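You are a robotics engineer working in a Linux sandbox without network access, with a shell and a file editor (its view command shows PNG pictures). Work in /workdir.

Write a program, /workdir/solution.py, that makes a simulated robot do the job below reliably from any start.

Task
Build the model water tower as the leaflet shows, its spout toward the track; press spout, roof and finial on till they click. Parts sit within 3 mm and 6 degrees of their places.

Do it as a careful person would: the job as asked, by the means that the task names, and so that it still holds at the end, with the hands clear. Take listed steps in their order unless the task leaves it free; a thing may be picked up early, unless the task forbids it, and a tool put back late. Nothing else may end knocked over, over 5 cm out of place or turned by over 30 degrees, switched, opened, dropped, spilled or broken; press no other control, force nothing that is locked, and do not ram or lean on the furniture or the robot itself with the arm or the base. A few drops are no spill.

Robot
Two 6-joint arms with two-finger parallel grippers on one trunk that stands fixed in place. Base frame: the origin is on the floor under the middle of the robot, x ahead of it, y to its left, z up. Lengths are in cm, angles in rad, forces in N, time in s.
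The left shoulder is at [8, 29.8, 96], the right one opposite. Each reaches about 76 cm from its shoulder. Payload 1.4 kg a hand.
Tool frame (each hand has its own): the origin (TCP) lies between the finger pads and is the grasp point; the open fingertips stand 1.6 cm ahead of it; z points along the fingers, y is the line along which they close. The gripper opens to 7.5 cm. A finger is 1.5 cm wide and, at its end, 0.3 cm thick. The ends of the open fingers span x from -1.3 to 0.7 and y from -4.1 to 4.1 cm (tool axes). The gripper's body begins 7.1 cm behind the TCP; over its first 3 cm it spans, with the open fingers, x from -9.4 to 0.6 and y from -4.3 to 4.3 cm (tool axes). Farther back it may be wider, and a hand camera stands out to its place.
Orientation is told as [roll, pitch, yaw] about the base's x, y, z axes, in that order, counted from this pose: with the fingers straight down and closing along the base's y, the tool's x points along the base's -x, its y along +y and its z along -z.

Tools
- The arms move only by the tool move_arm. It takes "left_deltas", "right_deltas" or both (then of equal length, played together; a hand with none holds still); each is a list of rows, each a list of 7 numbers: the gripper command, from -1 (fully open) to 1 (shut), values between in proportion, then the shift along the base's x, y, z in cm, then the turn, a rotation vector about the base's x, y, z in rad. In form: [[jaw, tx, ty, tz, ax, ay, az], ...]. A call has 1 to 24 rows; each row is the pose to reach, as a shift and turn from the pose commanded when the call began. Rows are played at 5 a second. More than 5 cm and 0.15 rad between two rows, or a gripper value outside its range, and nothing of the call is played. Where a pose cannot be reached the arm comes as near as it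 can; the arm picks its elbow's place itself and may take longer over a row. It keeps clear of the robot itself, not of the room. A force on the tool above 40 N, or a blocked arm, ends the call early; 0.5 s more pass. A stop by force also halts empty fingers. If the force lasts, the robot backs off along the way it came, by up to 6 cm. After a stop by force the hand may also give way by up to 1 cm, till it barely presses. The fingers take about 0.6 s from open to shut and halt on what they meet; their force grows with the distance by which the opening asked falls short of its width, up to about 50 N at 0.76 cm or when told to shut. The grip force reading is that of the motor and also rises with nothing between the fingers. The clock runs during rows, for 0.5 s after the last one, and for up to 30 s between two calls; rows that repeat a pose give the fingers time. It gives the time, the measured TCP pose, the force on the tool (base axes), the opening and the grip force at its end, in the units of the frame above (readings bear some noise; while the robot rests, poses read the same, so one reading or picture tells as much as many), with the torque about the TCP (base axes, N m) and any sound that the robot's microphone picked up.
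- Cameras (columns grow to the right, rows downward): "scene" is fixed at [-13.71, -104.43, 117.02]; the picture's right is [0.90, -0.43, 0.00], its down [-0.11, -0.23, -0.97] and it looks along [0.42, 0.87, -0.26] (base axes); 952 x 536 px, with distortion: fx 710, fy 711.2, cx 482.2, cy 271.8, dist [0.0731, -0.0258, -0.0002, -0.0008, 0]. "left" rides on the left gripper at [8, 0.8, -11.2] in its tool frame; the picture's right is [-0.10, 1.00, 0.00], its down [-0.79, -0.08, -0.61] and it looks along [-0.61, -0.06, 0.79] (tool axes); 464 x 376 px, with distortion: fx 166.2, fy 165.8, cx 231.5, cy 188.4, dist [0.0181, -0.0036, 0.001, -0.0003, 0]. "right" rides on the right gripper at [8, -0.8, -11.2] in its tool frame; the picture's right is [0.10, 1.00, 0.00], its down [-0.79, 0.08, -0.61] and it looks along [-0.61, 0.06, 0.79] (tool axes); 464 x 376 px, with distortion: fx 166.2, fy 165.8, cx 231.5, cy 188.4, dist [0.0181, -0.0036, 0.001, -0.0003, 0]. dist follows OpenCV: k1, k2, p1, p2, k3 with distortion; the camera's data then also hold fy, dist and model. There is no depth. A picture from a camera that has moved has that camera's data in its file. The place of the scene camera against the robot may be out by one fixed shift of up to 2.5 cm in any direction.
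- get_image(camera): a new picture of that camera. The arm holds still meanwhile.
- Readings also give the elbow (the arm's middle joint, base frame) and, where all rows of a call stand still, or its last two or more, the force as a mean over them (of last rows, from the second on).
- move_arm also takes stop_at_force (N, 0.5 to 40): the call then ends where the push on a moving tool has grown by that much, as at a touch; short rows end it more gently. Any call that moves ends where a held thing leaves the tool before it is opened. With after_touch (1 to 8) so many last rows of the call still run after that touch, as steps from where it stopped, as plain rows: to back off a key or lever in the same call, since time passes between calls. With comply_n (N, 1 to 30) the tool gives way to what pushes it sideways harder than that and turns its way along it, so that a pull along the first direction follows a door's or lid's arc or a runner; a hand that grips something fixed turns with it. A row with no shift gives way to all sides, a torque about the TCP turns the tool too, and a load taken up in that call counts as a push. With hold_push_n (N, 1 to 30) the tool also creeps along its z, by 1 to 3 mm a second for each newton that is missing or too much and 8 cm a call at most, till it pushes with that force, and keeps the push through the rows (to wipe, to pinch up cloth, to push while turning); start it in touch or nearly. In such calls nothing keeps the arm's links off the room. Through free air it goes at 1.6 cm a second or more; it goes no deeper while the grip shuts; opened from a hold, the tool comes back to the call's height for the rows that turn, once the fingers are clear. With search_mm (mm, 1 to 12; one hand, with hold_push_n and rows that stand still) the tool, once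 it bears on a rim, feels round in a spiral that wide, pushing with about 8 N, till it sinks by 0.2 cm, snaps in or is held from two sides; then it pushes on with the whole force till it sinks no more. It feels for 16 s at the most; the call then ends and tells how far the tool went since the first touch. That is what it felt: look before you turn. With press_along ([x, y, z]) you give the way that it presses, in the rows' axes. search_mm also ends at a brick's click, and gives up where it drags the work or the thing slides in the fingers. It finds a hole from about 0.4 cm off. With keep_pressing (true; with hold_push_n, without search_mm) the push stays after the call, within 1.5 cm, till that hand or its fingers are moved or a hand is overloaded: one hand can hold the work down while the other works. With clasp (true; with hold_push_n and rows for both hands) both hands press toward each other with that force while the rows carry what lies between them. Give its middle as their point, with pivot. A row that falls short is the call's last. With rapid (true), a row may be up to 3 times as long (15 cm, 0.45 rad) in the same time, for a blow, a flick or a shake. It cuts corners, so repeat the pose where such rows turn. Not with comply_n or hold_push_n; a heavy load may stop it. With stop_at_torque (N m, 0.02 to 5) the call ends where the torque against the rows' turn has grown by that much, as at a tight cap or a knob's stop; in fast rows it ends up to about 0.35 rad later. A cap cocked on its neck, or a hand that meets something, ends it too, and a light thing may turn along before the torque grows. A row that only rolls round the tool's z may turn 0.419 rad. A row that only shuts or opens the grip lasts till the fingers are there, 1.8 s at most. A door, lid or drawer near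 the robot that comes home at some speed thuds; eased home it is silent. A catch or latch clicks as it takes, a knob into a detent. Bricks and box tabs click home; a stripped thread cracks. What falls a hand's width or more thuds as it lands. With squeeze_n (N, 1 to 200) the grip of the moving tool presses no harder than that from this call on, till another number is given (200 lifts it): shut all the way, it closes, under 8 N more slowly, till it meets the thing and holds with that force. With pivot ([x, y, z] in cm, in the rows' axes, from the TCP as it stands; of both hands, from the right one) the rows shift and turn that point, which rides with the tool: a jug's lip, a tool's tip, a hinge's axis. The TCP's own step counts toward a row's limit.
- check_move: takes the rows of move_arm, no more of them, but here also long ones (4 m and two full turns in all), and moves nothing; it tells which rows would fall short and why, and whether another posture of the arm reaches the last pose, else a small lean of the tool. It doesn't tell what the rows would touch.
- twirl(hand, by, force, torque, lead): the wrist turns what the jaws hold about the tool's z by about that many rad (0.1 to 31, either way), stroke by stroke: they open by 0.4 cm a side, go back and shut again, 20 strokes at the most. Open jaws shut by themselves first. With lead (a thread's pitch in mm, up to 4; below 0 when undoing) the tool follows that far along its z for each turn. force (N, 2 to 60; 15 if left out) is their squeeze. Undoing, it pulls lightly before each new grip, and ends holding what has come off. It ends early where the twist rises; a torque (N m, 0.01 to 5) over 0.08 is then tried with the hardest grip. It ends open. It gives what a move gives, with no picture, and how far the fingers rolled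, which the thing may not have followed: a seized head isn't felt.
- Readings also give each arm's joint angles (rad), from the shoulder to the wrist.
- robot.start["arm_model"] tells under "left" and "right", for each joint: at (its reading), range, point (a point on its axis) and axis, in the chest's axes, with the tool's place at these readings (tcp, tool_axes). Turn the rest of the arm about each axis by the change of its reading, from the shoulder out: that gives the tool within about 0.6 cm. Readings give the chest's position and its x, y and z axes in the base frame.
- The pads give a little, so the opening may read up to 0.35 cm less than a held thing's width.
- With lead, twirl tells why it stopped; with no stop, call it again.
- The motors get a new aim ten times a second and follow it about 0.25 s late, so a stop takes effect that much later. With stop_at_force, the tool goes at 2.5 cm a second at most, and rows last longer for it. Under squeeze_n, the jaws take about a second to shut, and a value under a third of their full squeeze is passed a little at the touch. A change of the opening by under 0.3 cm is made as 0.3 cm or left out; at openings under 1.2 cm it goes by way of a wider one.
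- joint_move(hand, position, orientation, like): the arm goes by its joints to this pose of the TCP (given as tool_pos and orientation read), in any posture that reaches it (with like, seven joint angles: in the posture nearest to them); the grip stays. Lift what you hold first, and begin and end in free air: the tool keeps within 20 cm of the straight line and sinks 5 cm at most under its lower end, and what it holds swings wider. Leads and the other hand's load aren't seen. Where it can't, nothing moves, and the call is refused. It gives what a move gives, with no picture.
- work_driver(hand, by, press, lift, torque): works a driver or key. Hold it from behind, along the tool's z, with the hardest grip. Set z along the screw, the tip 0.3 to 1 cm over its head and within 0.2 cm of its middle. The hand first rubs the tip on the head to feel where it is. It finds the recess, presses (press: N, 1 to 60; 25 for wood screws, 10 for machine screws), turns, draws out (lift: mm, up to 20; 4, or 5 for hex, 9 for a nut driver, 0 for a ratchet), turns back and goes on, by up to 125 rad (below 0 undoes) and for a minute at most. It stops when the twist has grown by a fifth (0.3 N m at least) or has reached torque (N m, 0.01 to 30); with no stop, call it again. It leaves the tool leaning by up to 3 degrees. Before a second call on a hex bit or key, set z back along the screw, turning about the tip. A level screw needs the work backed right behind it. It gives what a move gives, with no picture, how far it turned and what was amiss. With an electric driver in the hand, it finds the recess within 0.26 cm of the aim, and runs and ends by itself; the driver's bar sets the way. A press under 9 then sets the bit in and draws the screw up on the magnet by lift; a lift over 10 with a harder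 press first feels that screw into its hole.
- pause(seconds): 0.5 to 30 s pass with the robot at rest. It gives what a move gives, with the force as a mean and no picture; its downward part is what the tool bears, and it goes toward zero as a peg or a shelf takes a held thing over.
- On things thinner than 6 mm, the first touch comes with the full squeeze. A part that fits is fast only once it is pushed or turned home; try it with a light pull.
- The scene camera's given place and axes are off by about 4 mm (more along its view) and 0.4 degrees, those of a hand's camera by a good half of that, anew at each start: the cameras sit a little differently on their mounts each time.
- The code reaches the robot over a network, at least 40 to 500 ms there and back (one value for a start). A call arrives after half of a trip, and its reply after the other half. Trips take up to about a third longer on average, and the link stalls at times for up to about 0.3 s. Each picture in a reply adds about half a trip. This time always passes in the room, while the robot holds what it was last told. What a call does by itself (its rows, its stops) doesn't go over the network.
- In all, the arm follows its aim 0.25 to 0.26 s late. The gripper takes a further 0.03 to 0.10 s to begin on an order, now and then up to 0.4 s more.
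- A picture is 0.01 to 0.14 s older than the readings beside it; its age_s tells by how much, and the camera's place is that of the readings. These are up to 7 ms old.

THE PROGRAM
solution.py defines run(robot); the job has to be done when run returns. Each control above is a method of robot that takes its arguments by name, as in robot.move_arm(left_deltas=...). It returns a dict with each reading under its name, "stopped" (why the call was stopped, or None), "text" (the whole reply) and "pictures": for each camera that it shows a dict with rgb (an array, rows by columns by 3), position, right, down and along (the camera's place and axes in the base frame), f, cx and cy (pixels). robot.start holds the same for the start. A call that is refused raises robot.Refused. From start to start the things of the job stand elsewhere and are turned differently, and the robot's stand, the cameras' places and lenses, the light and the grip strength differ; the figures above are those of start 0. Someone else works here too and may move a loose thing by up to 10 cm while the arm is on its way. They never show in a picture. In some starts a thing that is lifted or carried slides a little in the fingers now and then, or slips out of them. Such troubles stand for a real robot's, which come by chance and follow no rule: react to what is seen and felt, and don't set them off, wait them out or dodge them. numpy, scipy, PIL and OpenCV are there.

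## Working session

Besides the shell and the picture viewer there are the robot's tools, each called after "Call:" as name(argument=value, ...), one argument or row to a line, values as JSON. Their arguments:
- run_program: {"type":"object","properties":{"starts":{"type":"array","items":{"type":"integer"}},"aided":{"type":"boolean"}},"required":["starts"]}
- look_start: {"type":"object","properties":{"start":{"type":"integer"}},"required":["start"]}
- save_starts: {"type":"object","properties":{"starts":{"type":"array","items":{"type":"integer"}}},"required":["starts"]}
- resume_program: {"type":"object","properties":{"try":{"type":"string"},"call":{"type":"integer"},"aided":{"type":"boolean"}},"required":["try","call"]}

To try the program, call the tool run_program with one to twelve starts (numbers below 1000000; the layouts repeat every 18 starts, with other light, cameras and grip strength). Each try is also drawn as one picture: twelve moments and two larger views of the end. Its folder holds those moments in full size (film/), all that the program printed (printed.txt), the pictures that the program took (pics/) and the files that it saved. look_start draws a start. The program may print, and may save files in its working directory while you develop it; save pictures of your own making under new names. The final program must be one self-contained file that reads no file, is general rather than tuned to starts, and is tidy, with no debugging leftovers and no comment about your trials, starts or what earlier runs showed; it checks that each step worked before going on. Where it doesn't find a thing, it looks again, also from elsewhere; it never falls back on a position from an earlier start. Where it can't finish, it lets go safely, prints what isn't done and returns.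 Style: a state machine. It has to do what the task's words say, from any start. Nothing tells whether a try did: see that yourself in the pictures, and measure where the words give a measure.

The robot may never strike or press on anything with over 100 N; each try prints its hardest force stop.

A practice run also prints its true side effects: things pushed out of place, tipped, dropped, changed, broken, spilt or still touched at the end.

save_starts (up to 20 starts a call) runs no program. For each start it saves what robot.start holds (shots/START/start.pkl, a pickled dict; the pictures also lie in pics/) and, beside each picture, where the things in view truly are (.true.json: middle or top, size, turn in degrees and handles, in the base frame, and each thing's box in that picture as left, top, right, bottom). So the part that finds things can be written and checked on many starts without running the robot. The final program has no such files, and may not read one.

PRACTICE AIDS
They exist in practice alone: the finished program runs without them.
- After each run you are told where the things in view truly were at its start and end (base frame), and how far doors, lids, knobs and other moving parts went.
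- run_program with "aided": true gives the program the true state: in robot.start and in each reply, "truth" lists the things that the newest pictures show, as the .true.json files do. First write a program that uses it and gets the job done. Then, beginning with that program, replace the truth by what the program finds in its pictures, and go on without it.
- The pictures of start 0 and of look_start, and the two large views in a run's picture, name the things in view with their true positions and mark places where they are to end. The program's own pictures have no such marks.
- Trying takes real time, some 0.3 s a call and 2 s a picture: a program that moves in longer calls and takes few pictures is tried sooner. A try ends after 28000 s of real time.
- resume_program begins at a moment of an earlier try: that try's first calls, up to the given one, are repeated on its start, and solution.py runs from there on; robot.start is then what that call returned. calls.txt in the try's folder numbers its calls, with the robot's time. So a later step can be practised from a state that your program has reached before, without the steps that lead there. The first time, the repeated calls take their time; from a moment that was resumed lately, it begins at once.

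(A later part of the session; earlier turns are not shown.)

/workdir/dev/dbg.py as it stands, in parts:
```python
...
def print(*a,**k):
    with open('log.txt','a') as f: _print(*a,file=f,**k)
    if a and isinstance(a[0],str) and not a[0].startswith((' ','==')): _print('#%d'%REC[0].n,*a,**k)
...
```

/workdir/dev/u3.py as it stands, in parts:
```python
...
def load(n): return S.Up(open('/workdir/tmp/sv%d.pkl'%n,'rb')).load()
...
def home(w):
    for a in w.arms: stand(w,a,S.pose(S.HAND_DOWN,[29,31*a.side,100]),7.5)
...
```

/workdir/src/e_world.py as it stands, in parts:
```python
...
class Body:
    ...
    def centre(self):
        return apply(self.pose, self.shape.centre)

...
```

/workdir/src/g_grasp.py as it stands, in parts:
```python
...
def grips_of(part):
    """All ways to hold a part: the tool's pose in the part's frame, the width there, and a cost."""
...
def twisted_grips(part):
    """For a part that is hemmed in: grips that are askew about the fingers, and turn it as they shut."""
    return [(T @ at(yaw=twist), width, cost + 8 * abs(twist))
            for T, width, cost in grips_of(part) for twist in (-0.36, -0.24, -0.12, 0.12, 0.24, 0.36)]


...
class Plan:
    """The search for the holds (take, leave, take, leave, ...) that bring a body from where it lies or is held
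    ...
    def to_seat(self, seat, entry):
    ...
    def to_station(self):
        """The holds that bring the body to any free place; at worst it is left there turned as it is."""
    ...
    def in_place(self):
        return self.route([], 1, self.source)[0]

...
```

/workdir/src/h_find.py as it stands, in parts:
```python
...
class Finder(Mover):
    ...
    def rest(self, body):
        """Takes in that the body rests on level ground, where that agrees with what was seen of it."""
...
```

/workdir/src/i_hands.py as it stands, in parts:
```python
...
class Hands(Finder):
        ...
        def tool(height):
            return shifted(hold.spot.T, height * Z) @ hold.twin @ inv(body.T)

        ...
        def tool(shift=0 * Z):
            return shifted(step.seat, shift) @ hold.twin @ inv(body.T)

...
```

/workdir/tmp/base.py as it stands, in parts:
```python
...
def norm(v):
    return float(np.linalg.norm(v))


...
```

```bash
cd /workdir/dev && export OMP_NUM_THREADS=1 && cat u3.py && cat u7.py && time timeout 500 python u3.py 0 5 6 8
```

```text
"""offline planning on the surveyed layouts"""
from replay import *
import time
from numpy import degrees
def load(n): return S.Up(open('/workdir/tmp/sv%d.pkl'%n,'rb')).load()
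def stand(w,arm,T,width):
    arm.reads(arm.kin.forward(arm.joints(T,-1))); arm.width=width
def home(w):
    for a in w.arms: stand(w,a,S.pose(S.HAND_DOWN,[29,31*a.side,100]),7.5)
S.print=lambda *a,**k:None
if __name__=='__main__':
  for n in map(int,sys.argv[1:]):
    w=load(n); out=[]; used=[]
    for st in w.steps:
        home(w)
        b=next(b for b in w.parts if b.part is st.part and b not in used); used.append(b); t=time.process_time()
        if b.T is None: out.append(b.name+' LOST'); w.put(b,st.seat,S.spread(.1,.01)); b.base=st.base; continue
        if b.part is S.CASING and b.T[2,2]<-.5: w.reframe(b,S.pose(S.rot(np.pi*S.X),6.9*S.Z))
        if not b.base: w.rest(b)
        p=S.Plan(w,b,S.grips_of(b.part)); h=p.to_seat(st.seat,st.entry); t=time.process_time()-t
        s='%s:%s %.1f'%(b.name[-6:-2],'NONE' if h is None else ''.join(x.arm.name[0] for x in h[::2]),p.cost)+(' %.0fs'%t if t>8 else '')
        w.put(b,st.seat,S.spread(.1,.01)); b.base=st.base
        if h:
            hold=h[-1]; s+=' L%.0f'%degrees(S.angle(hold.tool[:3,2],-S.Z))
            arm=hold.arm; T=S.shifted(hold.tool,(st.mouth+.3)*S.Z); stand(w,arm,T,hold.width); w.put(b,S.inv(hold.twin@hold.grip),S.spread(.1,.01),arm)
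            got=[]; w.travel=lambda a,T,o=None: got.append((a,T)); t=time.process_time()
            w.watch(arm,st,[T,S.backed(hold.tool,3.5)]); eye=(got[0][1]@got[0][0].mount)[:3,3]-st.seat[:3,3]
            s+=' w%.0f/%.0f'%(S.norm(eye),time.process_time()-t)
            w.put(b,st.seat,S.spread(.1,.01)); b.base=st.base
            if st.click:
                if hold.tool[2,2]>-0.8 or b.part is S.SPOUT:
                    g=S.Plan(w,b,S.press_grips(b.part),0*S.Z).in_place(); hold=g and g[0]
                    s+=' P'+('NONE' if not g else hold.arm.name[0]+'%.0f'%degrees(S.angle(hold.tool[:3,2],-S.Z)))
        out.append(s)
    print(n,' | '.join(out),flush=True)
from u3 import *
globals().update({k:v for k,v in S.__dict__.items() if k not in ('print','__name__','run')})
def ck(name,n): return S.Up(open(rundir(name)+'/ck%04d.pkl'%n,'rb')).load()[0]
def why(room,q,width,load=None):
    arm=room.arm; joints,axes,T=arm.chain(q); links=link_spheres(joints,axes,T,arm.kin.wrist_in_tool)
    hand=apply(T,HAND_POINTS+np.outer(HAND_SIDES*width/2,Y)); pts=np.vstack([hand,links[3:]]); rad=np.r_[HAND_RADII,LINK_RADII[3:]]
    r=[('table',(pts[:,2]-rad).min()-72),('wall',room.wall-(pts[:,1]+rad).max()),('self',(cdist(hand[::3],links[:10])-LINK_RADII[:10]).min()+1)]
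    for i,(s,P) in enumerate(room.things):
        d=s.distance(P,pts)-rad; r.append(('%s@%s'%(np.round(s.high-s.low,1),np.round(apply(inv(T),pts[d.argmin()]),1)),d.min()))
    if len(room.spheres):
        ap=cdist(pts,room.spheres)-LINK_RADII-rad[:,None]-.5; r.append(('sph%d@%s'%(ap.min(0).argmin(),np.round(apply(inv(T),pts[ap.min(1).argmin()]),1)),ap.min()))
    return [(n,round(float(d),2)) for n,d in sorted(r,key=lambda x:x[1])[:2]]
0 casi:r 2.1 L66 w25/0 | be:l 0.6 L42 w32/1 | be:l 0.3 L30 w32/0 | atfo:l 2.2 L18 w25/1 | spo:lr 14.6 19s L78 w16/1 Pl64 | ta:l 0.2 L24 w20/0 | ro:l 0.4 L24 w25/0 | fini:l 7.4 L72 w16/0 Pl24 | ladd:l 8.0 L72 w25/0
5 casi:NONE inf | be:l 0.8 L48 w26/0 | be:l 0.3 L30 w26/1 | atfo:l 2.5 L18 w16/1 | spo:l 6.2 L66 w25/0 Pl64 | ta:l 0.2 L24 w20/1 | ro:l 0.7 L24 w20/1 | fini:l 7.3 L90 w16/0 Pl24 | ladd:r 2.6 L54 w25/0
6 casi:r 0.5 L36 w26/1 | be:r 0.3 L30 w26/1 | be:l 0.5 L36 w25/1 | atfo:l 2.2 L6 w20/1 | spo:ll 12.2 L6 w20/1 Pr64 | ta:l 0.0 L6 w21/1 | ro:l 0.7 L18 w20/1 | fini:l 6.5 L66 w20/0 Pl12 | ladd:rl 9.6 L6 w26/0
8 casi:rr 8.4 L66 w26/0 | be:r 0.1 L12 w25/1 | be:r 1.6 L24 w25/1 | atfo:l 3.4 L6 w20/1 | spo:lr 14.2 15s L66 w16/1 Pl64 | ta:l 0.0 L6 w25/1 | ro:l 0.6 L12 w20/0 | fini:l 3.1 L66 w20/0 Pl12 | ladd:l 6.4 L78 w26/0
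real	1m42.897s
user	1m39.643s
sys	0m0.473s
```

```bash
cd /workdir && cat src/k_job.py
```

```text
from i_hands import *
from enum import Enum
from functools import partial

# ----------------------------------------------------------------------------
# The state machine
# ----------------------------------------------------------------------------
State = Enum("State", "SURVEY CHOOSE INSPECT PLAN TAKE EXAMINE SET_DOWN FIT REGRIP PRESS RELEASE CHECK RECOVER FINISH")
MOST_TROUBLES = 16


class Builder(Hands):
    """Each state has a method of its name that does its work and gives the next state.

    body is the part that is worked on, hold the grip that the next state uses;
    unsure tells that it could not be made out how the body sits in the fingers,
    again that the latest trouble is the same as the one before.
    """

    def __init__(self, robot):
        super().__init__(robot)
        self.body = self.hold = self.trouble = None
        self.troubles = self.surveys = self.straightenings = 0
        self.unsure = self.again = False

    def build(self, state=State.SURVEY):
        while state:
            self.entering(state)  #DBG
            try:
                state = getattr(self, "on_" + state.name.lower())()
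            except Exception as trouble:
                print("%s: %s" % (state.name.lower(), trouble))
                isinstance(trouble, Trouble) or print("CRASH " + traceback.format_exc())  #DBG
                if self.hold and (type(trouble) is Trouble or state in (State.TAKE, State.REGRIP)):
                    self.body.failed.append(self.hold)
                self.trouble, self.again = trouble, str(trouble) == str(self.trouble)
                self.troubles += 0.5 if isinstance(trouble, Outdated) else 1
                state = State.RECOVER if self.troubles <= MOST_TROUBLES else State.FINISH

    # -- finding things
    def on_survey(self):
        """Looks the whole table over and finds what is not where it was believed to be."""
        views = []
        if not self.surveys:
            for arm in self.arms:
                views.append(self.photograph(arm))
                self.measure_fingers(views[-1])
        self.surveys += 1
        views += self.overview(self.surveys > 1)
        unseen = [body for body in self.landmarks + [self.leaflet] if not self.review(body, views, ((22, -48), (85, 52)))]
        for view, body in itertools.product(views, self.landmarks):
            if body not in unseen:
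                self.measure(view, body)
        if unseen and unseen[0] in self.landmarks:
            raise Missing(unseen[0])
        right, left = self.trestle_rack.T[1, 3], self.tank_rack.T[1, 3]
        self.wall = left + 31
        for body in self.parts:
            if body.T is None and not self.step and self.slots(body):
                self.plug(body, self.trestle_rack, self.slots(body)[0], IN_SLOT)
        for body in sorted(self.parts, key=lambda body: (not body.base, -body.shape.radius * (body.part is not CASING or 0.7))):
            if body.base and not body.holder:
                if self.absent(self.glance(body, views), body) and not (body.part is CASING and self.platform.base):
                    self.doubt([body])
            elif not body.holder and not self.review(body, views, ((20, right - 18), (68, left + 22))):
                body.T = None
        return State.SURVEY if self.surveys == 1 and len(self.known()) < len(self.bodies) else State.CHOOSE

    def doubt(self, bodies):
        """Those of the bodies that are built in have to be checked again."""
        for step in self.steps:
            step.checked &= step.body not in bodies

    def glance(self, body, views):
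        """Follows the body in the nearest of the views, and gives these."""
        near = sorted(views, key=lambda view: norm(view.T[:3, 3] - body.centre))[:4]
        self.follow(near, body)
        print("      review", body.name, " ".join("%.2f/%.0f%s" % (f.match, f.count, "" if f.good else "!") for f in [view.fits[body] for view in near]))  #DBG
        return near

    def review(self, body, views, area):
        """Checks that the body is where it was; if not, looks for it, and takes what is plugged into it along.
        Tells whether its place is known."""
        gone = body.T is None
        if not gone:
            near = self.glance(body, views)
            match, gone = overall([view.fits[body] for view in near]), self.absent(near, body)
            if not gone and (body.base or match > (0.55 if body.part.pinches else 0.45)):
                return True
        before, riders = self.snapshot(), [(rider, inv(body.T) @ rider.T) for rider in self.stack(body)[1:]]
        for rider, _ in riders:
            rider.T = None
        due = body is self.body and all(base.T is not None for base in self.step.bases)
        if not self.locate(body, views, area, self.slots(body) + ([self.step.seat] if due else [])):
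            self.restore(before)
            return not gone or bool(riders) and bool(body.part.pinches)
        for rider, T in riders:
            self.plug(rider, rider.base, body.T @ T, spread(0.05, 0.01))
        return True

    def on_choose(self):
        """Picks the first step that is not done, the body for it, and what it needs."""
        self.hold = None
        for step in self.steps:
            if step.body and not step.body.base:
                step.body, step.sat, step.clicked = None, False, False
        step = next((step for step in self.steps if not step.done), None)
        if step is None:
            if abs(self.lean) < 0.22 or self.straightenings == 3:
                return State.FINISH
            self.straightenings += 1
            step = max(self.steps, key=lambda step: step.seat[2, 3])
        held = next((arm.load for arm in self.arms if arm.load), None)
        spare = [body for body in self.parts if body.part is step.part and all(body is not s.body for s in self.steps)]
        self.step, self.body = step, held or step.body or min(spare, key=lambda body: body.T is None)
        if step.body and not step.checked:
            self.body = step.body
            return State.CHECK
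        if self.body.T is None:
            raise Missing(self.body)
        return State.EXAMINE if held else State.REGRIP if step.body else State.INSPECT

    def on_inspect(self):
        """Takes a close look at the body and its neighbours, with the hand above it in case it is moved."""
        body, views, believed = self.body, [], self.body.centre
        floor = TABLE_Z if body.base else apply(body.T, body.shape.vertices)[:, 2].max() - 1
        for _ in range(2):
            views.append(self.close_view(body, views, (0.75, 1.05), floor=floor))
        area = believed[:2] - body.shape.radius - 2, believed[:2] + body.shape.radius + 2
        near_seat = norm(believed - apply(self.step.seat, body.shape.centre)) < 2
        if not (self.review(body, views, area) if body.base else
                self.locate(body, views, area, [self.step.seat] * int(near_seat))):
            body.T, body.base = None, None
            body.decoys.append(believed)
            raise Missing(body)
        if norm(body.centre - believed) > 2.5:
            raise Outdated("the %s has moved" % body.name)
        if self.step.sits(body):
            return self.count_in(body)
        slot = next((slot for slot in self.slots(body) if body.part.alike(body.T, slot)), None)
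        if slot is not None:
            body.base = self.trestle_rack
        elif not body.base:
            self.rest(body)
        for other in self.known([body]):
            if other in self.parts and not other.base and norm(other.centre - body.centre) < 12:
                self.follow(views, other)
        if body.part is CASING:
            self.tell_ends(body, views)
        return State.PLAN

    def tell_ends(self, casing, views):
        """Looks at the casing from more sides till it is clear which end is its foot."""
        evidence = sum(self.siding(view, casing) for view in views)
        rises = (0.3, 0.5) if abs(casing.T[2, 2]) > 0.7 else (1.0, 1.3)
        while abs(evidence) < 1 and len(views) < 6:
            views.append(self.close_view(casing, views[-2:], rises, [casing]))
            evidence += self.siding(views[-1], casing)
        print("      upright", evidence, casing.T[:3, 2])  #DBG
        if evidence + 0.4 * casing.T[2, 2] < 0:
            self.reframe(casing, pose(rot(np.pi * X), casing.shape.high[2] * Z))

    # -- moving a part
    def on_plan(self):
        """Finds the holds that bring the body to its seat, or else to a free place."""
        body, step, self.hold = self.body, self.step, None
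        plan = Plan(self, body, grips_of(body.part))
        holds = plan.to_seat(step.seat, step.entry) if body.part is step.part and not self.unsure else None
        self.unsure = False
        direct = bool(holds) and len(holds) == 2
        if holds is None:
            holds, self.troubles = plan.to_station(), self.troubles + 1
        if holds is None and not body.holder:
            holds = Plan(self, body, twisted_grips(body.part)).in_place()
        if holds is None or self.troubles > MOST_TROUBLES:
            raise Trouble("there is no way to move the %s" % body.name)
        print("   plan", [(h.arm.name, h.tool[:3, 3].round(1), h.tool[:3, 2].round(2), float(h.width), h.opening and float(h.opening)) for h in holds], getattr(plan, "cost", None))  #DBG
        self.hold = holds[bool(body.holder)]
        return State.TAKE if not body.holder else State.FIT if direct else State.SET_DOWN

    def on_take(self):
        self.take(self.body, self.hold)
        doubt = math.sqrt(self.cov.diagonal()[self.body.slot[:3]].sum())
        return State.EXAMINE if doubt > 0.16 else State.PLAN

    def on_examine(self):
        """Finds out, with the other hand's camera, how the body sits in the fingers."""
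        body, arm = self.body, self.body.holder
        self.hold_up(arm)
        views = self.look([arm])
        with suppress(Trouble):
            for _ in range(2):
                views.append(self.close_view(body, views, (0.45, 0.75, 1.05)))
        if not body.holder:
            raise Missing(body)
        self.loosen(body, SLIPPED)
        self.unsure = not self.locate_held(body, views)
        return State.PLAN

    def on_set_down(self):
        self.troubles += 0.25
        self.set_down(self.body, self.hold)
        return State.CHOOSE

    def on_fit(self):
        step, body = self.step, self.body
        self.fit(body, self.hold, step)
        step.body, step.checked, body.base = body, False, step.base
        steep = self.hold.arm.tool[2, 2] < -0.8 and step.part is not SPOUT
        return State.PRESS if step.to_press and steep else State.RELEASE

    def on_regrip(self):
        """Takes hold of a fitted body from above."""
        self.sway(0.1)
        holds = Plan(self, self.body, press_grips(self.body.part), 0 * Z).in_place()
        if holds is None:
            self.step.presses += 1
            raise Trouble("there is no way to press the %s" % self.body.name)
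        self.hold = holds[0]
        print("   plan", [(h.arm.name, h.tool[:3, 3].round(1), h.tool[:3, 2].round(2), h.width, h.opening) for h in holds[:1]])  #DBG
        if self.body.part is not SPOUT:
            self.grasp(self.body, self.hold)
            self.body.base = self.step.base
        return State.PRESS

    def on_press(self):
        step, body = self.step, self.body
        step.checked = False
        if body.holder:
            self.bear(body.holder, body.centre)
        else:
            self.pinch_home(body, self.hold)
        self.loosen(body, spread([0.05, 0.05, 0.1], 0.01))
        step.presses += 1
        if not step.clicked:
            body.failed.append(self.hold)
        return State.RELEASE if body.holder else State.CHECK

    def on_release(self):
        if self.platform.base and self.body.part is not LADDER:
            self.straighten(self.hold.arm, self.step)
        self.release(self.body, self.hold)
        self.sway(0.15)
        return State.CHECK

    def on_check(self):
        """Looks whether the body sits in its seat; if it does not, it counts as loose again."""
        step, body, self.hold = self.step, self.body, None
        focus = [self.platform] * bool(self.platform.base) + step.bases + [body]
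        near = [arm for arm in self.arms if norm(arm.camera[:3, 3] - body.centre) < 30]
        views = self.look(near, focus) if near else []
        print("  check", step.offset(body), "lean %.2f" % self.lean)  #DBG
        while len(views) < 2 or len(views) < 5 and not (seen(views, body) and step.sits(body)):
            self.loosen(body, ROCKED * (len(views) > 1))
            views.append(self.close_view(body, views[-2:], LOW_RISES, focus, step.anchors))
            print("  check", step.offset(body), "lean %.2f" % self.lean)  #DBG
        if self.absent(views, body) if step.sat else not seen(views, body):
            body.base = None
            raise Missing(body)
        if not step.sits(body) and not step.clicked:
            body.base = None
            raise Trouble("the %s does not sit in its place" % body.name)
        return self.count_in(body)

    def count_in(self, body):
        step = self.step
        step.body, step.sat, step.checked, body.base = body, True, True, step.base
        self.tie(body, step.base, nudged(body.T, -step.offset(body)), spread([0.05, 0.05, 0.12], 0.03))
        return State.CHOOSE

    # -- when things go wrong, and the end
    def free_hands(self):
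        """Eases both hands off, lets go of what is fitted, and gets them out of whatever they are near."""
        for arm in sorted(self.arms, key=lambda arm: not arm.load):
            near = Room(self, arm, [arm.load]).clearance(arm.q, arm.width, self.load_of(arm)) < 0.8
            if near or norm(gap(arm.sent, arm.read)[:3]) > 0.5:
                self.glide(arm, arm.read, 0.5)
            if arm.load and arm.load.base:
                opening = arm.width + 0.8
                self.let_go(arm.load)
                self.withdraw(arm, opening)
            elif near and arm.load:
                self.glide(arm, shifted(arm.sent, 1.5 * Z), 0.5)
            elif near:
                self.withdraw(arm, arm.width + 0.6)

    def on_recover(self):
        self.hold, missing = None, isinstance(self.trouble, Missing)
        if self.step and not isinstance(self.trouble, Outdated):
            touched = any(norm(arm.tool[:3, 3] - self.step.seat[:3, 3]) < 14 for arm in self.arms)
            if touched:
                self.doubt(self.step.bases + [self.body])
                self.sway(0.2)
        self.free_hands()
        for arm in self.arms * self.again:
            with suppress(Trouble):
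                self.park(arm)
        return State.SURVEY if missing or not self.step else State.CHOOSE

    def on_finish(self):
        """Sets down what a hand still holds, takes both hands clear, and tells what is not done."""
        for action in [self.free_hands] + [partial(act, arm) for act in (self.put_away, self.park) for arm in self.arms]:
            try:
                action()
            except Exception as trouble:
                print("finish: %s" % trouble)
        undone = [step.part.name + (" (no click heard)" if step.done else "") for step in self.steps
                  if not step.done or step.click and not step.clicked]
        print("not done: " + ", ".join(undone) if undone else "the water tower is built")

    def put_away(self, arm):
        holds = arm.load and Plan(self, arm.load, grips_of(arm.load.part)).to_station()
        if holds:
            self.set_down(arm.load, holds[1])


def run(robot):
    Builder(robot).build()
```

```bash
cd /workdir && cat src/f_move.py | sed -n 1,140p && ls runs | tail; ls runs | grep start5$; ls tmp | head -40
```

```text
from e_world import *
import copy
import itertools
import re
from scipy.sparse.csgraph import dijkstra
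from scipy.spatial.distance import cdist

# ----------------------------------------------------------------------------
# Keeping clear, and getting from one pose to another
# ----------------------------------------------------------------------------
ROBOT_PLATE = Shape(9).box((-20, 18.5), 84, (74, 85.5), BLACK, 0).done()
JOINT_SWEEP = np.array([40, 35, 30, 22, 18, 10])
LINK_RADII = np.array([4.4] * 6 + [4.2] * 6 + [3.8, 3.6, 4.1, 3.5])
ARMS_APART = 1.8


def link_spheres(points, axes, T, wrist_in_tool):
    """The middles of spheres that cover the upper arm, the forearm and the wrist."""
    shoulder, elbow, pitch = points[1:4]
    crook = elbow + 4.5 * np.cross(unit(pitch - elbow), axes[1])
    wrist = apply(T, wrist_in_tool)
    motor = unit(points[4] - wrist)
    return np.vstack([np.linspace(shoulder, elbow, 6), np.linspace(crook, pitch, 6), wrist, (wrist + pitch) / 2,
                      wrist + 5.6 * motor, (wrist + pitch) / 2 + 4 * motor])


class Room:
    """What one arm has to keep clear of. With partner, that includes the other arm where it now stands.
    spikes are points on the slender parts, which could pass between the points of the gripper's body."""

    def __init__(self, world, arm, but=(), partner=True):
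        other = world.other(arm)
        self.arm, self.wall, self.floor = arm, world.wall, TABLE_Z
        self.things = [(ROBOT_PLATE, np.eye(4))] + [(b.shape, b.pose) for b in world.known(but)
                                                    if not b.holder or (partner and b.holder is other)]
        self.spheres = np.zeros((0, 3))
        self.spikes = np.vstack([self.spheres] + [apply(b.T, b.part.skin) for b in world.known(but)
                                                  if b.part in (BENT, LADDER, SPOUT, FINIAL) and not b.holder])
        if partner:
            self.add_arm(other, other.q, other.width)

    def add_arm(self, other, q, width):
        points, axes, T = other.chain(q)
        self.spheres = np.vstack([self.spheres, link_spheres(points, axes, T, other.kin.wrist_in_tool)])
        self.things.append((hand_shape(round(width, 1), True), T))

    def clearance(self, q, width, load=None):
        """The least distance of the arm at the joint readings q from anything; load is a part and its grip."""
        joints, axes, T = self.arm.chain(q)
        links = link_spheres(joints, axes, T, self.arm.kin.wrist_in_tool)
        local, radii = HAND_POINTS + np.outer(HAND_SIDES * width / 2, Y), HAND_RADII
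        if load:
            local = np.vstack([local, apply(load[1], load[0].skin[::2])])
            radii = np.pad(radii, (0, len(local) - len(radii)), constant_values=0.1)
        hand = apply(T, local)
        points, radii = np.vstack([hand, links[3:]]), np.r_[radii, LINK_RADII[3:]]
        least = min((points[:, 2] - radii).min() - self.floor, self.wall - (points[:, 1] + radii).max())
        low, high = points.min(0) - 7, points.max(0) + 7
        for shape, place in self.things:
            middle = apply(place, shape.centre)
            if (middle + shape.radius > low).all() and (middle - shape.radius < high).all():
                least = min(least, (shape.distance(place, points) - radii).min())
        spikes = apply(inv(T), self.spikes)
        spikes = spikes[(np.abs(spikes - [0, 0, -9]) < [13, 9, 6]).all(1)]
        if len(spikes):
            least = min(least, (hand_shape(round(width, 1), True).distance(np.eye(4), spikes) - 0.8 * allowance(spikes)).min())
        least = min(least, (cdist(hand[::3], links[:10]) - LINK_RADII[:10]).min() + 1)
        if len(self.spheres):
            apart = cdist(points, self.spheres).reshape(len(points), -1, len(LINK_RADII)) - LINK_RADII
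            least = min(least, (apart.min((1, 2)) - radii).min() - ARMS_APART)
        return float(least)

    def path(self, start, goal, width, load, rng):
        """Joint readings from start to goal, between which straight runs of the joints keep clear; else None.
        The harder the way is to find, the less room it has to leave."""
        arm, ends, nodes = self.arm, np.array([start, goal]), [start, goal]
        tools = [arm.chain(q)[2] for q in ends]
        room = lru_cache(maxsize=None)(lambda q: self.clearance(np.array(q), width, load))
        least = np.array([min(0.6 * room(tuple(q)), room(tuple(q)) - 0.1) for q in ends])

        def free(q):
            away = np.linalg.norm((ends - q) * JOINT_SWEEP, axis=1)
            return room(tuple(q)) >= min(margin, (least + 0.055 * margin * away).min())

        def open_way(a, b):
            n = math.ceil(norm((b - a) * JOINT_SWEEP) / min(margin, 1.5)) + 1
            return all(free(q) for q in np.linspace(a, b, n + 1)[1:-1][rng.permutation(n - 1)])

        for effort, margin in ((0, 2.2), (20, 2.2), (60, 2.2), (60, 1.4), (150, 0.9)):
            vias = [shifted(backed(T, back), up * Z) for T in tools if not effort
                    for up, back in ((4, 0), (0, 4), (0, 9), (9, 0), (6, 6), (16, 0), (14, 8))]
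            for i in range(effort):
                midway = arm.chain(start + (goal - start) * rng.uniform(-0.1, 1.1, 6))[2]
                for T, far in ((midway, 1), (backed(tools[i % 2], 2), rng.uniform(0.1, 1))):
                    vias.append(nudged(T, far * rng.normal([-2, 0, 10, 0, 0, 0], [6, 6, 6, 0.3, 0.3, 0.4])))
            nodes += [q for q in (arm.joints(T, 0.02) for T in vias) if q is not None and free(q)]
            cost = (cdist(nodes * JOINT_SWEEP, nodes * JOINT_SWEEP) + 6) ** (1.0 if effort < 50 else 1.3)
            for _ in range(300):
                before, route = dijkstra(cost, indices=0, return_predecessors=True)[1], [1]
                if before[1] < 0:
                    break
                while route[0]:
                    route.insert(0, before[route[0]])
                blocked = next(((i, j) for i, j in zip(route, route[1:]) if not open_way(nodes[i], nodes[j])), None)
                if blocked is None:
                    return [nodes[i] for i in route]
                cost[blocked] = cost[blocked[::-1]] = 0


def backed(T, distance):
    return shifted(T, -distance * T[:3, 2])


def eased(at_share, fastest, n=1):
    """At least n poses along at_share(0..1), slow at both ends and with no step too long for a row."""
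    while True:
        s = np.arange(n + 1) / n
        poses = [at_share(share) for share in 0.3 * s + 0.7 * s * s * (3 - 2 * s)]
        steps = np.array([gap(a, b) for a, b in zip(poses, poses[1:])])
        over = max(np.linalg.norm(steps[:, :3], axis=1).max() / fastest, np.linalg.norm(steps[:, 3:], axis=1).max() / 0.135)
        if over <= 1:
            return poses[1:]
        n = max(n + 1, int(n * over * 0.9))


class Mover(World):
    """The world with the moves that go through free air."""

    def __init__(self, robot):
        super().__init__(robot)
        self.wall = max(47.0, self.arms[0].tool[1, 3] + 8)

    def hear(self, arm, sound):
        """A sound was heard while the arm moved."""

    def send(self, arm, poses, **options):
        reply = arm.play(poses, **options)
        self.moved(arm)
        for sound in re.findall(r"\b(?:snap|pop)\b", reply["text"].partition("heard")[2]):
            self.hear(arm, sound)
029_start12
029_start14
029_start17
029_start59
029_start60
029_start9
030_start14
031_start12
032_start12
033_start12
017_start5
a.txt
b.txt
base.py
c.txt
d.txt
exp.py
f.py
found0.pkl
found1.pkl
found10.pkl
found11.pkl
found12.pkl
found13.pkl
found14.pkl
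found15.pkl
found16.pkl
found17.pkl
found2.pkl
found3.pkl
found4.pkl
found5.pkl
found6.pkl
found7.pkl
found8.pkl
found9.pkl
frames.pkl
i_hands_slide.py
ref0.pkl
ref1.pkl
ref10.pkl
ref11.pkl
ref12.pkl
ref13.pkl
ref14.pkl
ref15.pkl
ref16.pkl
ref17.pkl
ref2.pkl
ref3.pkl
ref4.pkl
```

```bash
cd /workdir && cat src/g_grasp.py
```

```text
from f_move import *
from scipy import ndimage

# ----------------------------------------------------------------------------
# Which hand takes a part how, and where it must be set down on the way to change the grip
# ----------------------------------------------------------------------------
STAND_OFF = 3.5
LIFT = 2.5 * Z
HAND_CORNERS = hand_shape(3.0, True).vertices


@lru_cache(maxsize=None)
def grips_of(part):
    """All ways to hold a part: the tool's pose in the part's frame, the width there, and a cost."""
    found = []
    for point, axis, width, cost in part.pinches:
        mirrored = len(part.twins) > 1 and not point[0] and not axis[2]
        for closing in [axis] if mirrored else [axis, -axis]:
            for lean in np.radians([0] if part.round and axis[2] else np.arange(-180, 180, 6)):
                fingers = rot(closing * lean) @ (X if axis[2] else -Z)
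                for depth, extra in ((0.6, 0.0), (1.2, 0.6), (1.45, 4.0 if part.round else 1.8)):
                    T = pose(tool_axes(closing, fingers), point - depth * fingers)
                    if hand_shape(width + 0.3).distance(T, part.fine_skin).min() > 0.04:
                        found.append((T, width, cost + extra))
    return found


def twisted_grips(part):
    """For a part that is hemmed in: grips that are askew about the fingers, and turn it as they shut."""
    return [(T @ at(yaw=twist), width, cost + 8 * abs(twist))
            for T, width, cost in grips_of(part) for twist in (-0.36, -0.24, -0.12, 0.12, 0.24, 0.36)]


def press_grips(part):
    """The grips that are steep enough to bear down on a fitted part. The spout stands on the platform's overhang,
    which would tip: it is pinched home instead, with one finger on its top and the other under the deck's edge."""
    if part is not SPOUT:
        return [(T, width, cost + 6 * (1 + T[2, 2])) for T, width, cost in grips_of(part) if T[2, 2] < -0.65]
    found, top, edge = [], np.array([0, 0.57, 3.0]), np.array([0, -0.7, -0.93])
    for tilt, swing, sense in itertools.product((0.32, 0.45, 0.58, 0.71), np.radians(np.arange(-84, 85, 6)), (1, -1)):
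        axis, ahead = rot(-tilt * X) @ Z, rot(-tilt * X) @ Y
        R = tool_axes(sense * axis, rot(swing * axis) @ ahead)
        span = (top - edge) @ R
        across = 0.05 - max(span[0], 0)
        on_finger = [across, -span[1] / 2, min(0.8, 1.6 + 1.2 * across)]
        found.append((pose(R, edge + 0.1 * Z - R @ on_finger), abs(span[1]), 12 * (tilt - 0.32) ** 2 + 0.5 * swing ** 2))
    return found


class Ground:
    """The height of the table, with the things of a scene on it, between two corners."""

    def __init__(self, scene, low, high):
        self.low, grid = np.array(low), np.mgrid[low[0]:high[0]:0.5, low[1]:high[1]:0.5].transpose(1, 2, 0)
        self.points = np.dstack([grid, np.full(grid.shape[:2], TABLE_Z)])
        eye = self.points.mean((0, 1)) + 5000 * Z
        rays = unit(self.points.reshape(-1, 3) - eye)
        for shape, T in scene:
            top = eye[2] + rays[:, 2] * shape.cast(T, eye, rays)[0]
            self.points[..., 2] = np.maximum(self.points[..., 2], top.reshape(grid.shape[:2]))

    def lift(self, part, poses):
        """How far the part must be raised from each pose to lie on the ground."""
        points = part.skin[::len(part.skin) // 60 + 1] @ poses[:, :3, :3].transpose(0, 2, 1) + poses[:, None, :3, 3]
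        under = lookup(self.points[..., 2].T, (points[..., :2] - self.low) / 0.5, cv2.INTER_NEAREST)
        return np.percentile(under - points[..., 2], 97, axis=1)


class Spot:
    """A pose T at which a part is taken or left; entry is the shift by which it comes and goes.

    cost[arm, grip, twin] starts as a hopeful guess and is made exact, where needed, by verify.
    reserve is how far (rad) a hold must keep from the joints' limits; it asks for more room around the hand, too.
    """

    def __init__(self, plan, T, reserve, entry=LIFT, toll=0.0):
        self.plan, self.T, self.entry, self.toll = plan, T, entry, toll
        self.tools = tools = T @ plan.twins[None] @ plan.grips[:, None]
        backed, raised = tools.copy(), tools.copy()
        backed[..., :3, 3] -= STAND_OFF * tools[..., :3, 2]
        raised[..., :3, 3] += entry
        lean = np.arccos(np.clip(-tools[..., 2, 2], -1, 1))
        above = lean < 1.7
        above[above] = (tools[above][:, 2, :3] @ HAND_CORNERS.T).min(-1) + tools[above][:, 2, 3] > TABLE_Z + 0.1
        self.cost, self.reserves = np.full((2,) + lean.shape, np.inf), np.full(len(lean), reserve)
        if plan.body.holder:
            self.reserves[0] = 0
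        for cost, arm in zip(self.cost, plan.arms):
            slack = arm.slack(np.stack([tools[above], backed[above], raised[above]])).min(0)
            strain = 0.6 * lean[above] ** 2 + np.interp(slack, [0, 0.13, 0.3], [2.8, 0.85, 0])
            cost[above] = np.where(slack > self.reserves[above.nonzero()[0]], strain, np.inf)
            for hold in plan.body.failed:
                if hold.arm is arm and norm(hold.tool[:3, 3] - T[:3, 3]) < 15:
                    cost += 4 * np.exp(-((tools - hold.tool) ** 2 * [8, 8, 8, 0.1]).sum((-1, -2)))
        self.openings = {}

    def verify(self, index):
        """Checks the hand against the part and what stands around, and picks how far it opens there."""
        plan, T = self.plan, self.tools[index[1:]]
        arm, room, width = plan.arms[index[0]], plan.rooms[index[0]], plan.widths[index[1]]
        cost, least, self.openings[index] = np.inf, 0.04 + self.reserves[index[1]] / 2, None
        for margin in (0.85, 0.5, 0.3):
            opening = min(width + 2 * margin, OPEN)
            clear = plan.play(index[1], opening) + 0.1
            for P, w in ((T, opening), (backed(T, STAND_OFF / 2), opening), (backed(T, STAND_OFF), opening),
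                         (shifted(T, self.entry), width if self.entry.any() else opening)):
                if clear > least:
                    clear = min(clear, room.clearance(arm.joints(P, -1), w))
            extra = 2.5 * max(0.7 - clear, 0) + (0.85 - margin) ** 2 + 2 * (clear < 0.2)
            if clear > least and extra < cost:
                cost, self.openings[index] = extra, opening
            if clear < -1 or clear > margin - 0.2:
                break
        self.cost[index] += cost


class Hold:
    """One hand's grip on a part at a spot. The part lies there at spot.T @ twin, the tool at that @ grip."""

    def __init__(self, spot, index):
        plan = spot.plan
        self.spot, self.arm, self.twin = spot, plan.arms[index[0]], plan.twins[index[2]]
        self.grip, self.width = plan.grips[index[1]], plan.widths[index[1]]
        self.tool, self.opening = spot.tools[index[1:]], spot.openings[index]


class Plan:
    """The search for the holds (take, leave, take, leave, ...) that bring a body from where it lies or is held
    to another pose. It shuns holds like those that failed, and places like those where the body has lain."""

    def __init__(self, world, body, grips, lift=LIFT):
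        self.world, self.body, self.arms, self.plays = world, body, world.arms, {}
        self.rooms = [Room(world, arm, [body], partner=False) for arm in world.arms]
        present = [(inv(body.T), body.holder.width, 0.0)] if body.holder else []
        self.grips, self.widths, self.costs = (np.array(column) for column in zip(*present + grips))
        self.twins = np.array(body.part.twins)
        self.source = Spot(self, body.pose, 0.025, lift)
        if body.holder:
            index = (world.arms.index(body.holder), 0, 0)
            self.source.cost[:] = np.inf
            self.source.cost[index], self.source.openings[index] = 0.0, None

    def play(self, grip, opening):
        """How far the opened fingers keep from the body itself on their way to that grip."""
        if (grip, opening) not in self.plays:
            hand, skin = hand_shape(round(opening, 2)), self.body.part.fine_skin
            self.plays[grip, opening] = min(hand.distance(backed(self.grips[grip], back), skin).min() for back in (0, 1, 2))
        return self.plays[grip, opening]

    def to_seat(self, seat, entry):
        target = Spot(self, seat, 0.05, entry)
        holds, cost = self.route([], 1, target)
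        if cost > 6:
            stations = self.stations()
            for legs in (2, 3, 4):
                if cost > 5 * legs - 4:
                    holds, cost = min((holds, cost), self.route(stations, legs, target), key=lambda way: way[1])
        self.cost = cost  #DBG
        return holds

    def to_station(self):
        """The holds that bring the body to any free place; at worst it is left there turned as it is."""
        start, turn = self.source.cost.min(-1), pose(self.source.T[:3, :3])
        spots = sorted(self.stations(), key=lambda spot: spot.toll + (start + spot.cost.min(-1)).min())[:40]
        points = apply(turn, self.body.shape.vertices)
        under = np.append(points.mean(0)[:2], points[:, 2].min())
        spots += [Spot(self, shifted(turn, place - under + up * Z), 0.05) for up in (0, 1) for place in self.places()]
        return next(filter(None, (self.route([], 1, spot)[0] for spot in spots)), None)

    def in_place(self):
        return self.route([], 1, self.source)[0]

    def places(self):
        """Level places on the table or a rack with the most room around them, far apart.
        The table is known to reach as far as what stands on it."""
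        stands = self.world.known(self.world.parts)
        feet = np.vstack([apply(body.T, body.shape.vertices) for body in stands])
        feet = feet[feet[:, 2] < TABLE_Z + 1, :2]
        points = Ground(self.world.scene([self.body]), feet.min(0), feet.max(0)).points
        grid, height = points[..., :2], points[..., 2]
        offsets = np.hypot(*np.mgrid[-24:25, -24:25]) / 2
        under = offsets < self.body.shape.radius + 0.6
        level = ndimage.maximum_filter(height, footprint=under) - ndimage.minimum_filter(height, footprint=under) < 0.25
        crowd = ndimage.grey_dilation(height, structure=-0.3 * offsets) - height
        cost = np.where(level & (height < TABLE_Z + 2.3), crowd + 0.06 * np.abs(grid[..., 0] - 38), np.inf)
        edges = ConvexHull(feet).equations
        outside = (grid @ edges[:, :2].T + edges[:, 2]).max(-1) > -0.5 * self.body.shape.radius
        cost[outside | (grid[..., 0] < 25) | (grid[..., 0] > 56)] = np.inf
        cost += 0.025 * np.abs(grid[..., 1]) + 1.0 * (height > TABLE_Z + 1.2)
        found = []
        while len(found) < 4 and cost.min() < np.inf:
            best = np.unravel_index(cost.argmin(), cost.shape)
            found.append(np.append(grid[best], height[best]))
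            cost[np.linalg.norm(grid - grid[best], axis=-1) < 11] = np.inf
        return found

    def stations(self):
        part, spots = self.body.part, []
        for place in self.places():
            for rest, margin in part.rests:
                upright = abs(rest[2, 2]) > 0.99
                toll = 3 + 0.25 / margin + (part.round and not upright) * part.shape.radius
                for yaw in np.arange(0, 2 * np.pi / (len(part.twins) if upright else 1) - 0.01, np.pi / 6):
                    T = at(*place, yaw) @ rest
                    visits = sum(part.alike(T, before, 4) for before in self.body.visited)
                    spots.append(Spot(self, T, 0.09, toll=toll + 4 * visits))
        return spots

    def route(self, stations, legs, target):
        """The cheapest holds for so many carries, and their cost."""
        spots = [self.source] + stations + [target]
        best = np.array([spot.cost.min(-1).ravel() for spot in spots])
        tolls, grip_cost = np.array([spot.toll for spot in stations]), np.tile(self.costs, 2)
        regrip_cost = grip_cost.copy()
        if self.body.holder:
            regrip_cost[::len(self.grips)] = np.inf
        for _ in range(2500 if stations or legs == 1 else 0):
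            held, trail = best[0] + grip_cost, []
            for _ in range(legs - 1):
                arriving = held + best[1:-1]
                leaving = (arriving.min(1) + tolls)[:, None] + best[1:-1] + regrip_cost
                held = leaving.min(0)
                trail.append((arriving.argmin(1), leaving.argmin(0)))
            node = int((held + best[-1]).argmin())
            total = held[node] + best[-1, node]
            if total == np.inf:
                break
            steps = [(len(spots) - 1, node)]
            for came_by, came_from in trail[::-1]:
                station = came_from[node]
                steps += [(station + 1, node), (station + 1, came_by[station])]
                node = came_by[station]
            holds = []
            for i, node in [(0, node)] + steps[::-1]:
                index = divmod(int(node), len(self.grips))
                index += (int(spots[i].cost[index].argmin()),)
                if index not in spots[i].openings:
                    spots[i].verify(index)
                    best[i, node] = spots[i].cost[index[:2]].min()
                    break
                holds.append(Hold(spots[i], index))
            else:
                return holds, total
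        return None, np.inf
```

```bash
cd /workdir/dev && export OMP_NUM_THREADS=1 && cat > v11.py <<'E'
from u7 import *
import sys
n=int(sys.argv[1]); w=load(n); home(w)
b=next(b for b in w.parts if b.part is S.CASING); st=w.steps[0]
print(b.T.round(2)); 
for o in w.bodies:
    if o.T is not None and S.norm(o.centre-b.centre)<14: print(o.name,o.centre.round(1))
w.rest(b)
p=S.Plan(w,b,S.grips_of(b.part)); h=p.to_seat(st.seat,st.entry); print('seat',h and len(h))
h=p.to_station(); print('station',h and len(h))
h=S.Plan(w,b,S.twisted_grips(b.part)).in_place(); print('twisted',h and (h[0].arm.name,h[0].tool.round(2),h[0].opening))
E
python v11.py 5; cat u8.py
```

```text
[[  0.16  -0.01  -0.99  59.37]
 [ -0.99  -0.    -0.16 -20.44]
 [ -0.     1.    -0.01  72.96]
 [  0.     0.     0.     1.  ]]
frost casing [ 56.  -21.   72.9]
bent [ 45.6 -13.8  76.5]
ladder [ 45.7 -23.9  79.2]
seat None
station None
twisted ('right', array([[ -0.97,   0.07,   0.21,  53.47],
       [  0.08,   1.  ,   0.04, -21.41],
       [ -0.21,   0.05,  -0.98,  74.15],
       [  0.  ,   0.  ,   0.  ,   1.  ]]), np.float64(3.7))
"""python u8.py PART n... : offline plan for one part"""
from u3 import *
name=sys.argv[1]
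for n in map(int,sys.argv[2:]):
    w=load(n); used=[]
    for st in w.steps:
        home(w)
        b=next(b for b in w.parts if b.part is st.part and b not in used); used.append(b); t=time.process_time()
        if name in b.name:
            if not b.base: w.rest(b)
            p=S.Plan(w,b,S.grips_of(b.part)); h=p.to_seat(st.seat,st.entry); t=time.process_time()-t
            d=lambda x:'%s%s w%.1f L%.0f @%s'%(x.arm.name[0],'XYZ'[int(abs(x.grip[:3,1]).argmax())],x.width,degrees(S.angle(x.tool[:3,2],-S.Z)),x.tool[:2,3].round().astype(int))
            print(n,'%.1f %.0fs'%(p.cost,t),'up',b.T[2,:3].round(1),' | '.join(d(x) for x in h or []),flush=True)
            break
        w.put(b,st.seat,S.spread(.1,.01)); b.base=st.base
```

Call:
run_program(
  starts=[59,12,23],
  aided=true,
)

```text
start 59: the program ran to its end; ended at 1076 s after 677 calls; force stops 0; side effects: none; picture: runs/034_start59/film.png
truly, at the start (base frame, cm): water tower footing middle [53.0, 9.9, 73.0], turned -173.0 degrees; frost casing middle [56.2, -20.8, 73.0], turned 100.0 degrees; trestle bent middle [35.7, -13.9, 76.6], turned -89.0 degrees; trestle bent middle [45.7, -13.7, 76.6], turned -89.0 degrees; tank platform middle [32.4, 37.6, 74.4], turned 132.0 degrees; water tank middle [48.6, 37.2, 75.1], turned 179.0 degrees; tower ladder middle [45.9, -23.7, 79.2], turned -89.0 degrees; water spout middle [34.5, 28.5, 73.2], turned -61.0 degrees; tank roof middle [31.1, 20.4, 74.2], turned 10.0 degrees; roof finial middle [38.1, 20.4, 72.6], turned -73.0 degrees; tank parts rack middle [39.9, 30.9, 72.8], turned -89.0 degrees; trestle parts rack middle [40.8, -18.3, 72.8], turned -89.0 degrees
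truly, at the end (base frame, cm): water tower footing middle [53.0, 9.9, 73.0], turned -173.0 degrees; frost casing middle [53.3, 8.1, 76.7], turned 8.0 degrees; trestle bent middle [53.5, 6.1, 77.0], turned -172.0 degrees; trestle bent middle [53.0, 10.3, 77.0], turned -172.0 degrees; tank platform middle [53.2, 9.0, 81.0], turned -172.0 degrees; water tank middle [53.2, 8.2, 83.5], turned 140.0 degrees; tower ladder middle [53.8, 4.5, 79.6], turned 7.0 degrees; water spout middle [52.6, 13.6, 82.6], turned -173.0 degrees; tank roof middle [53.2, 8.2, 87.2], turned 129.0 degrees; roof finial middle [53.2, 8.2, 89.4], turned -119.0 degrees; tank parts rack middle [39.9, 30.9, 72.8], turned -89.0 degrees; trestle parts rack middle [40.8, -18.3, 72.8], turned -89.0 degrees
#60 inspect: the frost casing has moved
#293 take: the plan for the left hand is out of date
#310 take: the plan for the left hand is out of date
#677 the water tower is built

start 12: the program ran to its end; ended at 1042 s after 725 calls; force stops 0; side effects: none; picture: runs/034_start12/film.png
truly, at the start (base frame, cm): water tower footing middle [54.5, -4.8, 73.0], turned -82.0 degrees; frost casing middle [41.3, -32.1, 76.1], turned -21.0 degrees; trestle bent middle [36.6, -23.0, 76.6], turned -93.0 degrees; trestle bent middle [46.6, -23.5, 76.6], turned -93.0 degrees; tank platform middle [31.0, 31.5, 73.7], turned 33.0 degrees; water tank middle [52.8, 25.0, 75.1], turned 58.0 degrees; tower ladder middle [46.1, -33.5, 79.2], turned -93.0 degrees; water spout middle [45.4, 24.1, 73.2], turned 75.0 degrees; tank roof middle [51.7, 12.9, 74.3], turned -107.0 degrees; roof finial middle [41.6, 17.5, 73.2], turned 109.0 degrees; trestle parts rack middle [41.4, -27.7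, 72.8], turned -93.0 degrees; tank parts rack middle [42.5, 21.0, 72.8], turned -90.0 degrees
truly, at the end (base frame, cm): water tower footing middle [54.5, -4.8, 73.0], turned -82.0 degrees; frost casing middle [56.3, -4.6, 76.7], turned 9.0 degrees; trestle bent middle [58.4, -4.3, 77.0], turned -82.0 degrees; trestle bent middle [54.3, -4.9, 77.0], turned -82.0 degrees; tank platform middle [55.6, -4.8, 81.0], turned -82.0 degrees; water tank middle [56.3, -4.7, 83.5], turned 51.0 degrees; tower ladder middle [60.0, -4.1, 79.6], turned 96.0 degrees; water spout middle [50.9, -5.4, 82.6], turned -82.0 degrees; tank roof middle [56.3, -4.7, 87.2], turned -70.0 degrees; roof finial middle [56.3, -4.7, 89.4], turned 172.0 degrees; trestle parts rack middle [41.4, -27.7, 72.8], turned -92.0 degrees; tank parts rack middle [42.5, 21.0, 72.8], turned -90.0 degrees
#317 take: the plan for the right hand is out of date
#725 the water tower is built

start 23: the program ran to its end; ended at 905 s after 629 calls; force stops 0; side effects: none; picture: runs/034_start23/film.png
truly, at the start (base frame, cm): water tower footing middle [53.0, 9.9, 73.0], turned -173.0 degrees; frost casing middle [56.2, -20.8, 73.0], turned 100.0 degrees; trestle bent middle [35.7, -13.9, 76.6], turned -89.0 degrees; trestle bent middle [45.7, -13.7, 76.6], turned -89.0 degrees; tank platform middle [32.4, 37.6, 74.4], turned 132.0 degrees; water tank middle [48.6, 37.2, 75.1], turned 179.0 degrees; tower ladder middle [45.9, -23.7, 79.2], turned -89.0 degrees; water spout middle [34.5, 28.5, 73.2], turned -61.0 degrees; tank roof middle [31.1, 20.4, 74.2], turned 10.0 degrees; roof finial middle [38.1, 20.4, 72.6], turned -73.0 degrees; tank parts rack middle [39.9, 30.9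, 72.8], turned -89.0 degrees; trestle parts rack middle [40.8, -18.3, 72.8], turned -89.0 degrees
truly, at the end (base frame, cm): water tower footing middle [53.0, 9.9, 73.0], turned -173.0 degrees; frost casing middle [53.3, 8.2, 76.7], turned 8.0 degrees; trestle bent middle [53.5, 6.1, 77.0], turned -172.0 degrees; trestle bent middle [53.0, 10.2, 77.0], turned -173.0 degrees; tank platform middle [53.2, 9.0, 81.0], turned -172.0 degrees; water tank middle [53.3, 8.2, 83.5], turned 129.0 degrees; tower ladder middle [53.8, 4.5, 79.6], turned 7.0 degrees; water spout middle [52.6, 13.6, 82.6], turned -172.0 degrees; tank roof middle [53.3, 8.2, 87.2], turned 93.0 degrees; roof finial middle [53.3, 8.2, 89.4], turned -124.0 degrees; tank parts rack middle [39.9, 30.9, 72.8], turned -89.0 degrees; trestle parts rack middle [40.8, -18.3, 72.8], turned -89.0 degrees
#27 inspect: the frost casing has moved
#629 the water tower is built
```

```bash
cd /workdir && python dev/pk.py 034; grep -h "miss" runs/034_*/log.txt | awk '{print $0}' | sort -k3 -n | tail -5; grep -n "def blocked" -A14 src/e_world.py; grep -c miss runs/034_*/log.txt
```

```text
034_start12 42 casing r 0.54,0.07,-0.84 pecks 1 hov 3 calls 26 RELE [ 0.02 -0.03 0.06]
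034_start12 92 bent r 0.38,0.05,-0.92 pecks 1 hov 3 calls 25 RELE [ 0.03 0.01 -0.06]
034_start12 144 bent r 0.47,0.06,-0.88 pecks 2 hov 7 calls 42 RELE [ 0. 0.1 -0.08]
034_start12 245 atform l 0.73,0.1,-0.67 pecks 1 hov 1 calls 20 RELE [ 0.01 0.1 -0.07]
034_start12 340 spout r -0.13,0.93,-0.34 pecks 1 hov 2 calls 35 RELE [ 0. 0.06 -0.05]
034_start12 426 tank l 0.62,-0.25,-0.75 pecks 1 hov 1 calls 19 RELE [0.05 0.1 0.02]
034_start12 469 roof l 0.68,-0.1,-0.72 pecks 1 hov 1 calls 19 RELE [ 0.14 0.09 -0.03]
034_start12 558 finial r 0.64,-0.48,-0.6 pecks 1 hov 1 calls 20 RELE [ 0.13 -0.01 0.03]
034_start12 685 ladder l 0.1,-0.99,-0.08 pecks 3 hov 3 calls 33 RELE [-0.01 0.29 0.07]
034_start23 78 casing l 0.11,-0.91,-0.4 pecks 1 hov 1 calls 20 RELE [-0.03 -0.03 0.05]
034_start23 123 bent l 0.09,-0.72,-0.69 pecks 1 hov 3 calls 27 RELE [ 0.04 -0.05 0.07]
034_start23 173 bent l 0.06,-0.48,-0.87 pecks 1 hov 2 calls 24 RELE [-0.01 -0.05 0.04]
034_start23 223 atform l 0.04,-0.31,-0.95 pecks 1 hov 3 calls 25 RELE [-0.05 0.05 0.01]
034_start23 275 spout l 0.92,0.12,-0.38 pecks 1 hov 2 calls 35 RELE [-0.08 -0.01 -0.11]
034_start23 354 tank l 0.36,-0.15,-0.92 pecks 1 hov 2 calls 26 RELE [-0.01 -0.05 0.2 ]
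034_start23 405 roof l 0.41,0.04,-0.91 pecks 1 hov 1 calls 20 PRES [ 0. -0.12 0.03]
034_start23 460 finial l 0.93,0.38,0.04 pecks 8 hov 10 calls 80 RELE [0.16 0.06 0.2 ]
034_start23 593 ladder r -0.09,0.81,-0.58 pecks 1 hov 3 calls 27 RELE [-0.01 -0.03 0.06]
034_start59 80 casing l 0.11,-0.92,-0.39 pecks 1 hov 4 calls 27 RELE [-0.02 -0.1 -0.01]
034_start59 135 bent l 0.09,-0.72,-0.69 pecks 1 hov 3 calls 25 RELE [-0.04 -0.08 0.02]
034_start59 190 bent l 0.06,-0.46,-0.88 pecks 1 hov 4 calls 30 RELE [-0.1 -0.12 -0.07]
034_start59 244 atform l 0.03,-0.29,-0.96 pecks 1 hov 3 calls 26 RELE [-0.03 -0.02 -0.11]
034_start59 337 spout l 0.85,0.1,-0.52 pecks 2 hov 3 calls 41 RELE [ 0.01 -0.01 -0.1 ]
034_start59 426 tank l 0.37,-0.16,-0.92 pecks 1 hov 3 calls 29 RELE [ 0.07 -0.01 0.09]
034_start59 480 roof l 0.4,0.05,-0.91 pecks 1 hov 2 calls 23 PRES [ 0.09 -0.02 -0.05]
034_start59 542 finial l 0.92,0.38,0.04 pecks 3 hov 7 calls 45 RELE [0.1 0.09 0.19]
034_start59 644 ladder r -0.11,0.86,-0.5 pecks 1 hov 2 calls 25 RELE [ 0.02 -0.09 0.16]
frost casing [1, 1, 1]
bent [1, 2, 1, 1, 1, 1]
platform [1, 1, 1]
spout [1, 1, 2]
tank [1, 1, 1]
roof [1, 1, 1]
finial [1, 8, 3]
ladder [3, 1, 1]
      miss [-0.173 -0.227 -0.295 -0.001  0.002  0.002]
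      miss [-0.204 -0.138 -0.304 -0.003  0.008  0.002]
      miss [-0.199 -0.133 -0.31  -0.003  0.005  0.   ]
      miss [ 0.115  0.174  0.424 -0.001 -0.004  0.004]
      miss [-0.13   0.169 -0.325  0.008  0.011 -0.005]
53:    def blocked(self):
54-        """Whether the tool is held off its command in a way that its own weight does not explain."""
55-        miss = gap(self.sent, self.read)
56-        print("      miss", miss) if norm(miss[:3]) > 0.35 or norm(miss[3:]) > 0.02 else 0  #DBG
57-        return miss[2] > 0.5 or norm(miss[:2]) > 0.7 or norm(miss[3:]) > 0.05
58-
59-    def take(self, reply):
60-        reading = {key[len(self.name) + 1:]: value for key, value in reply.items() if key.startswith(self.name)}
61-        self.width, self.force = reading["grip_width"], np.array(reading["force"])
62-        self.q = np.array(reading["joint angles"])[REAL_JOINTS]
63-        self.reads(pose(from_rpy(reading["orientation"]), reading["tool_pos"]))
64-
65-    def reads(self, T):
66-        q = self.kin.inverse(T)
67-        self.read, self.q = T, self.q if np.isnan(q).any() else q
runs/034_start12/log.txt:5
runs/034_start23/log.txt:0
runs/034_start59/log.txt:0
```

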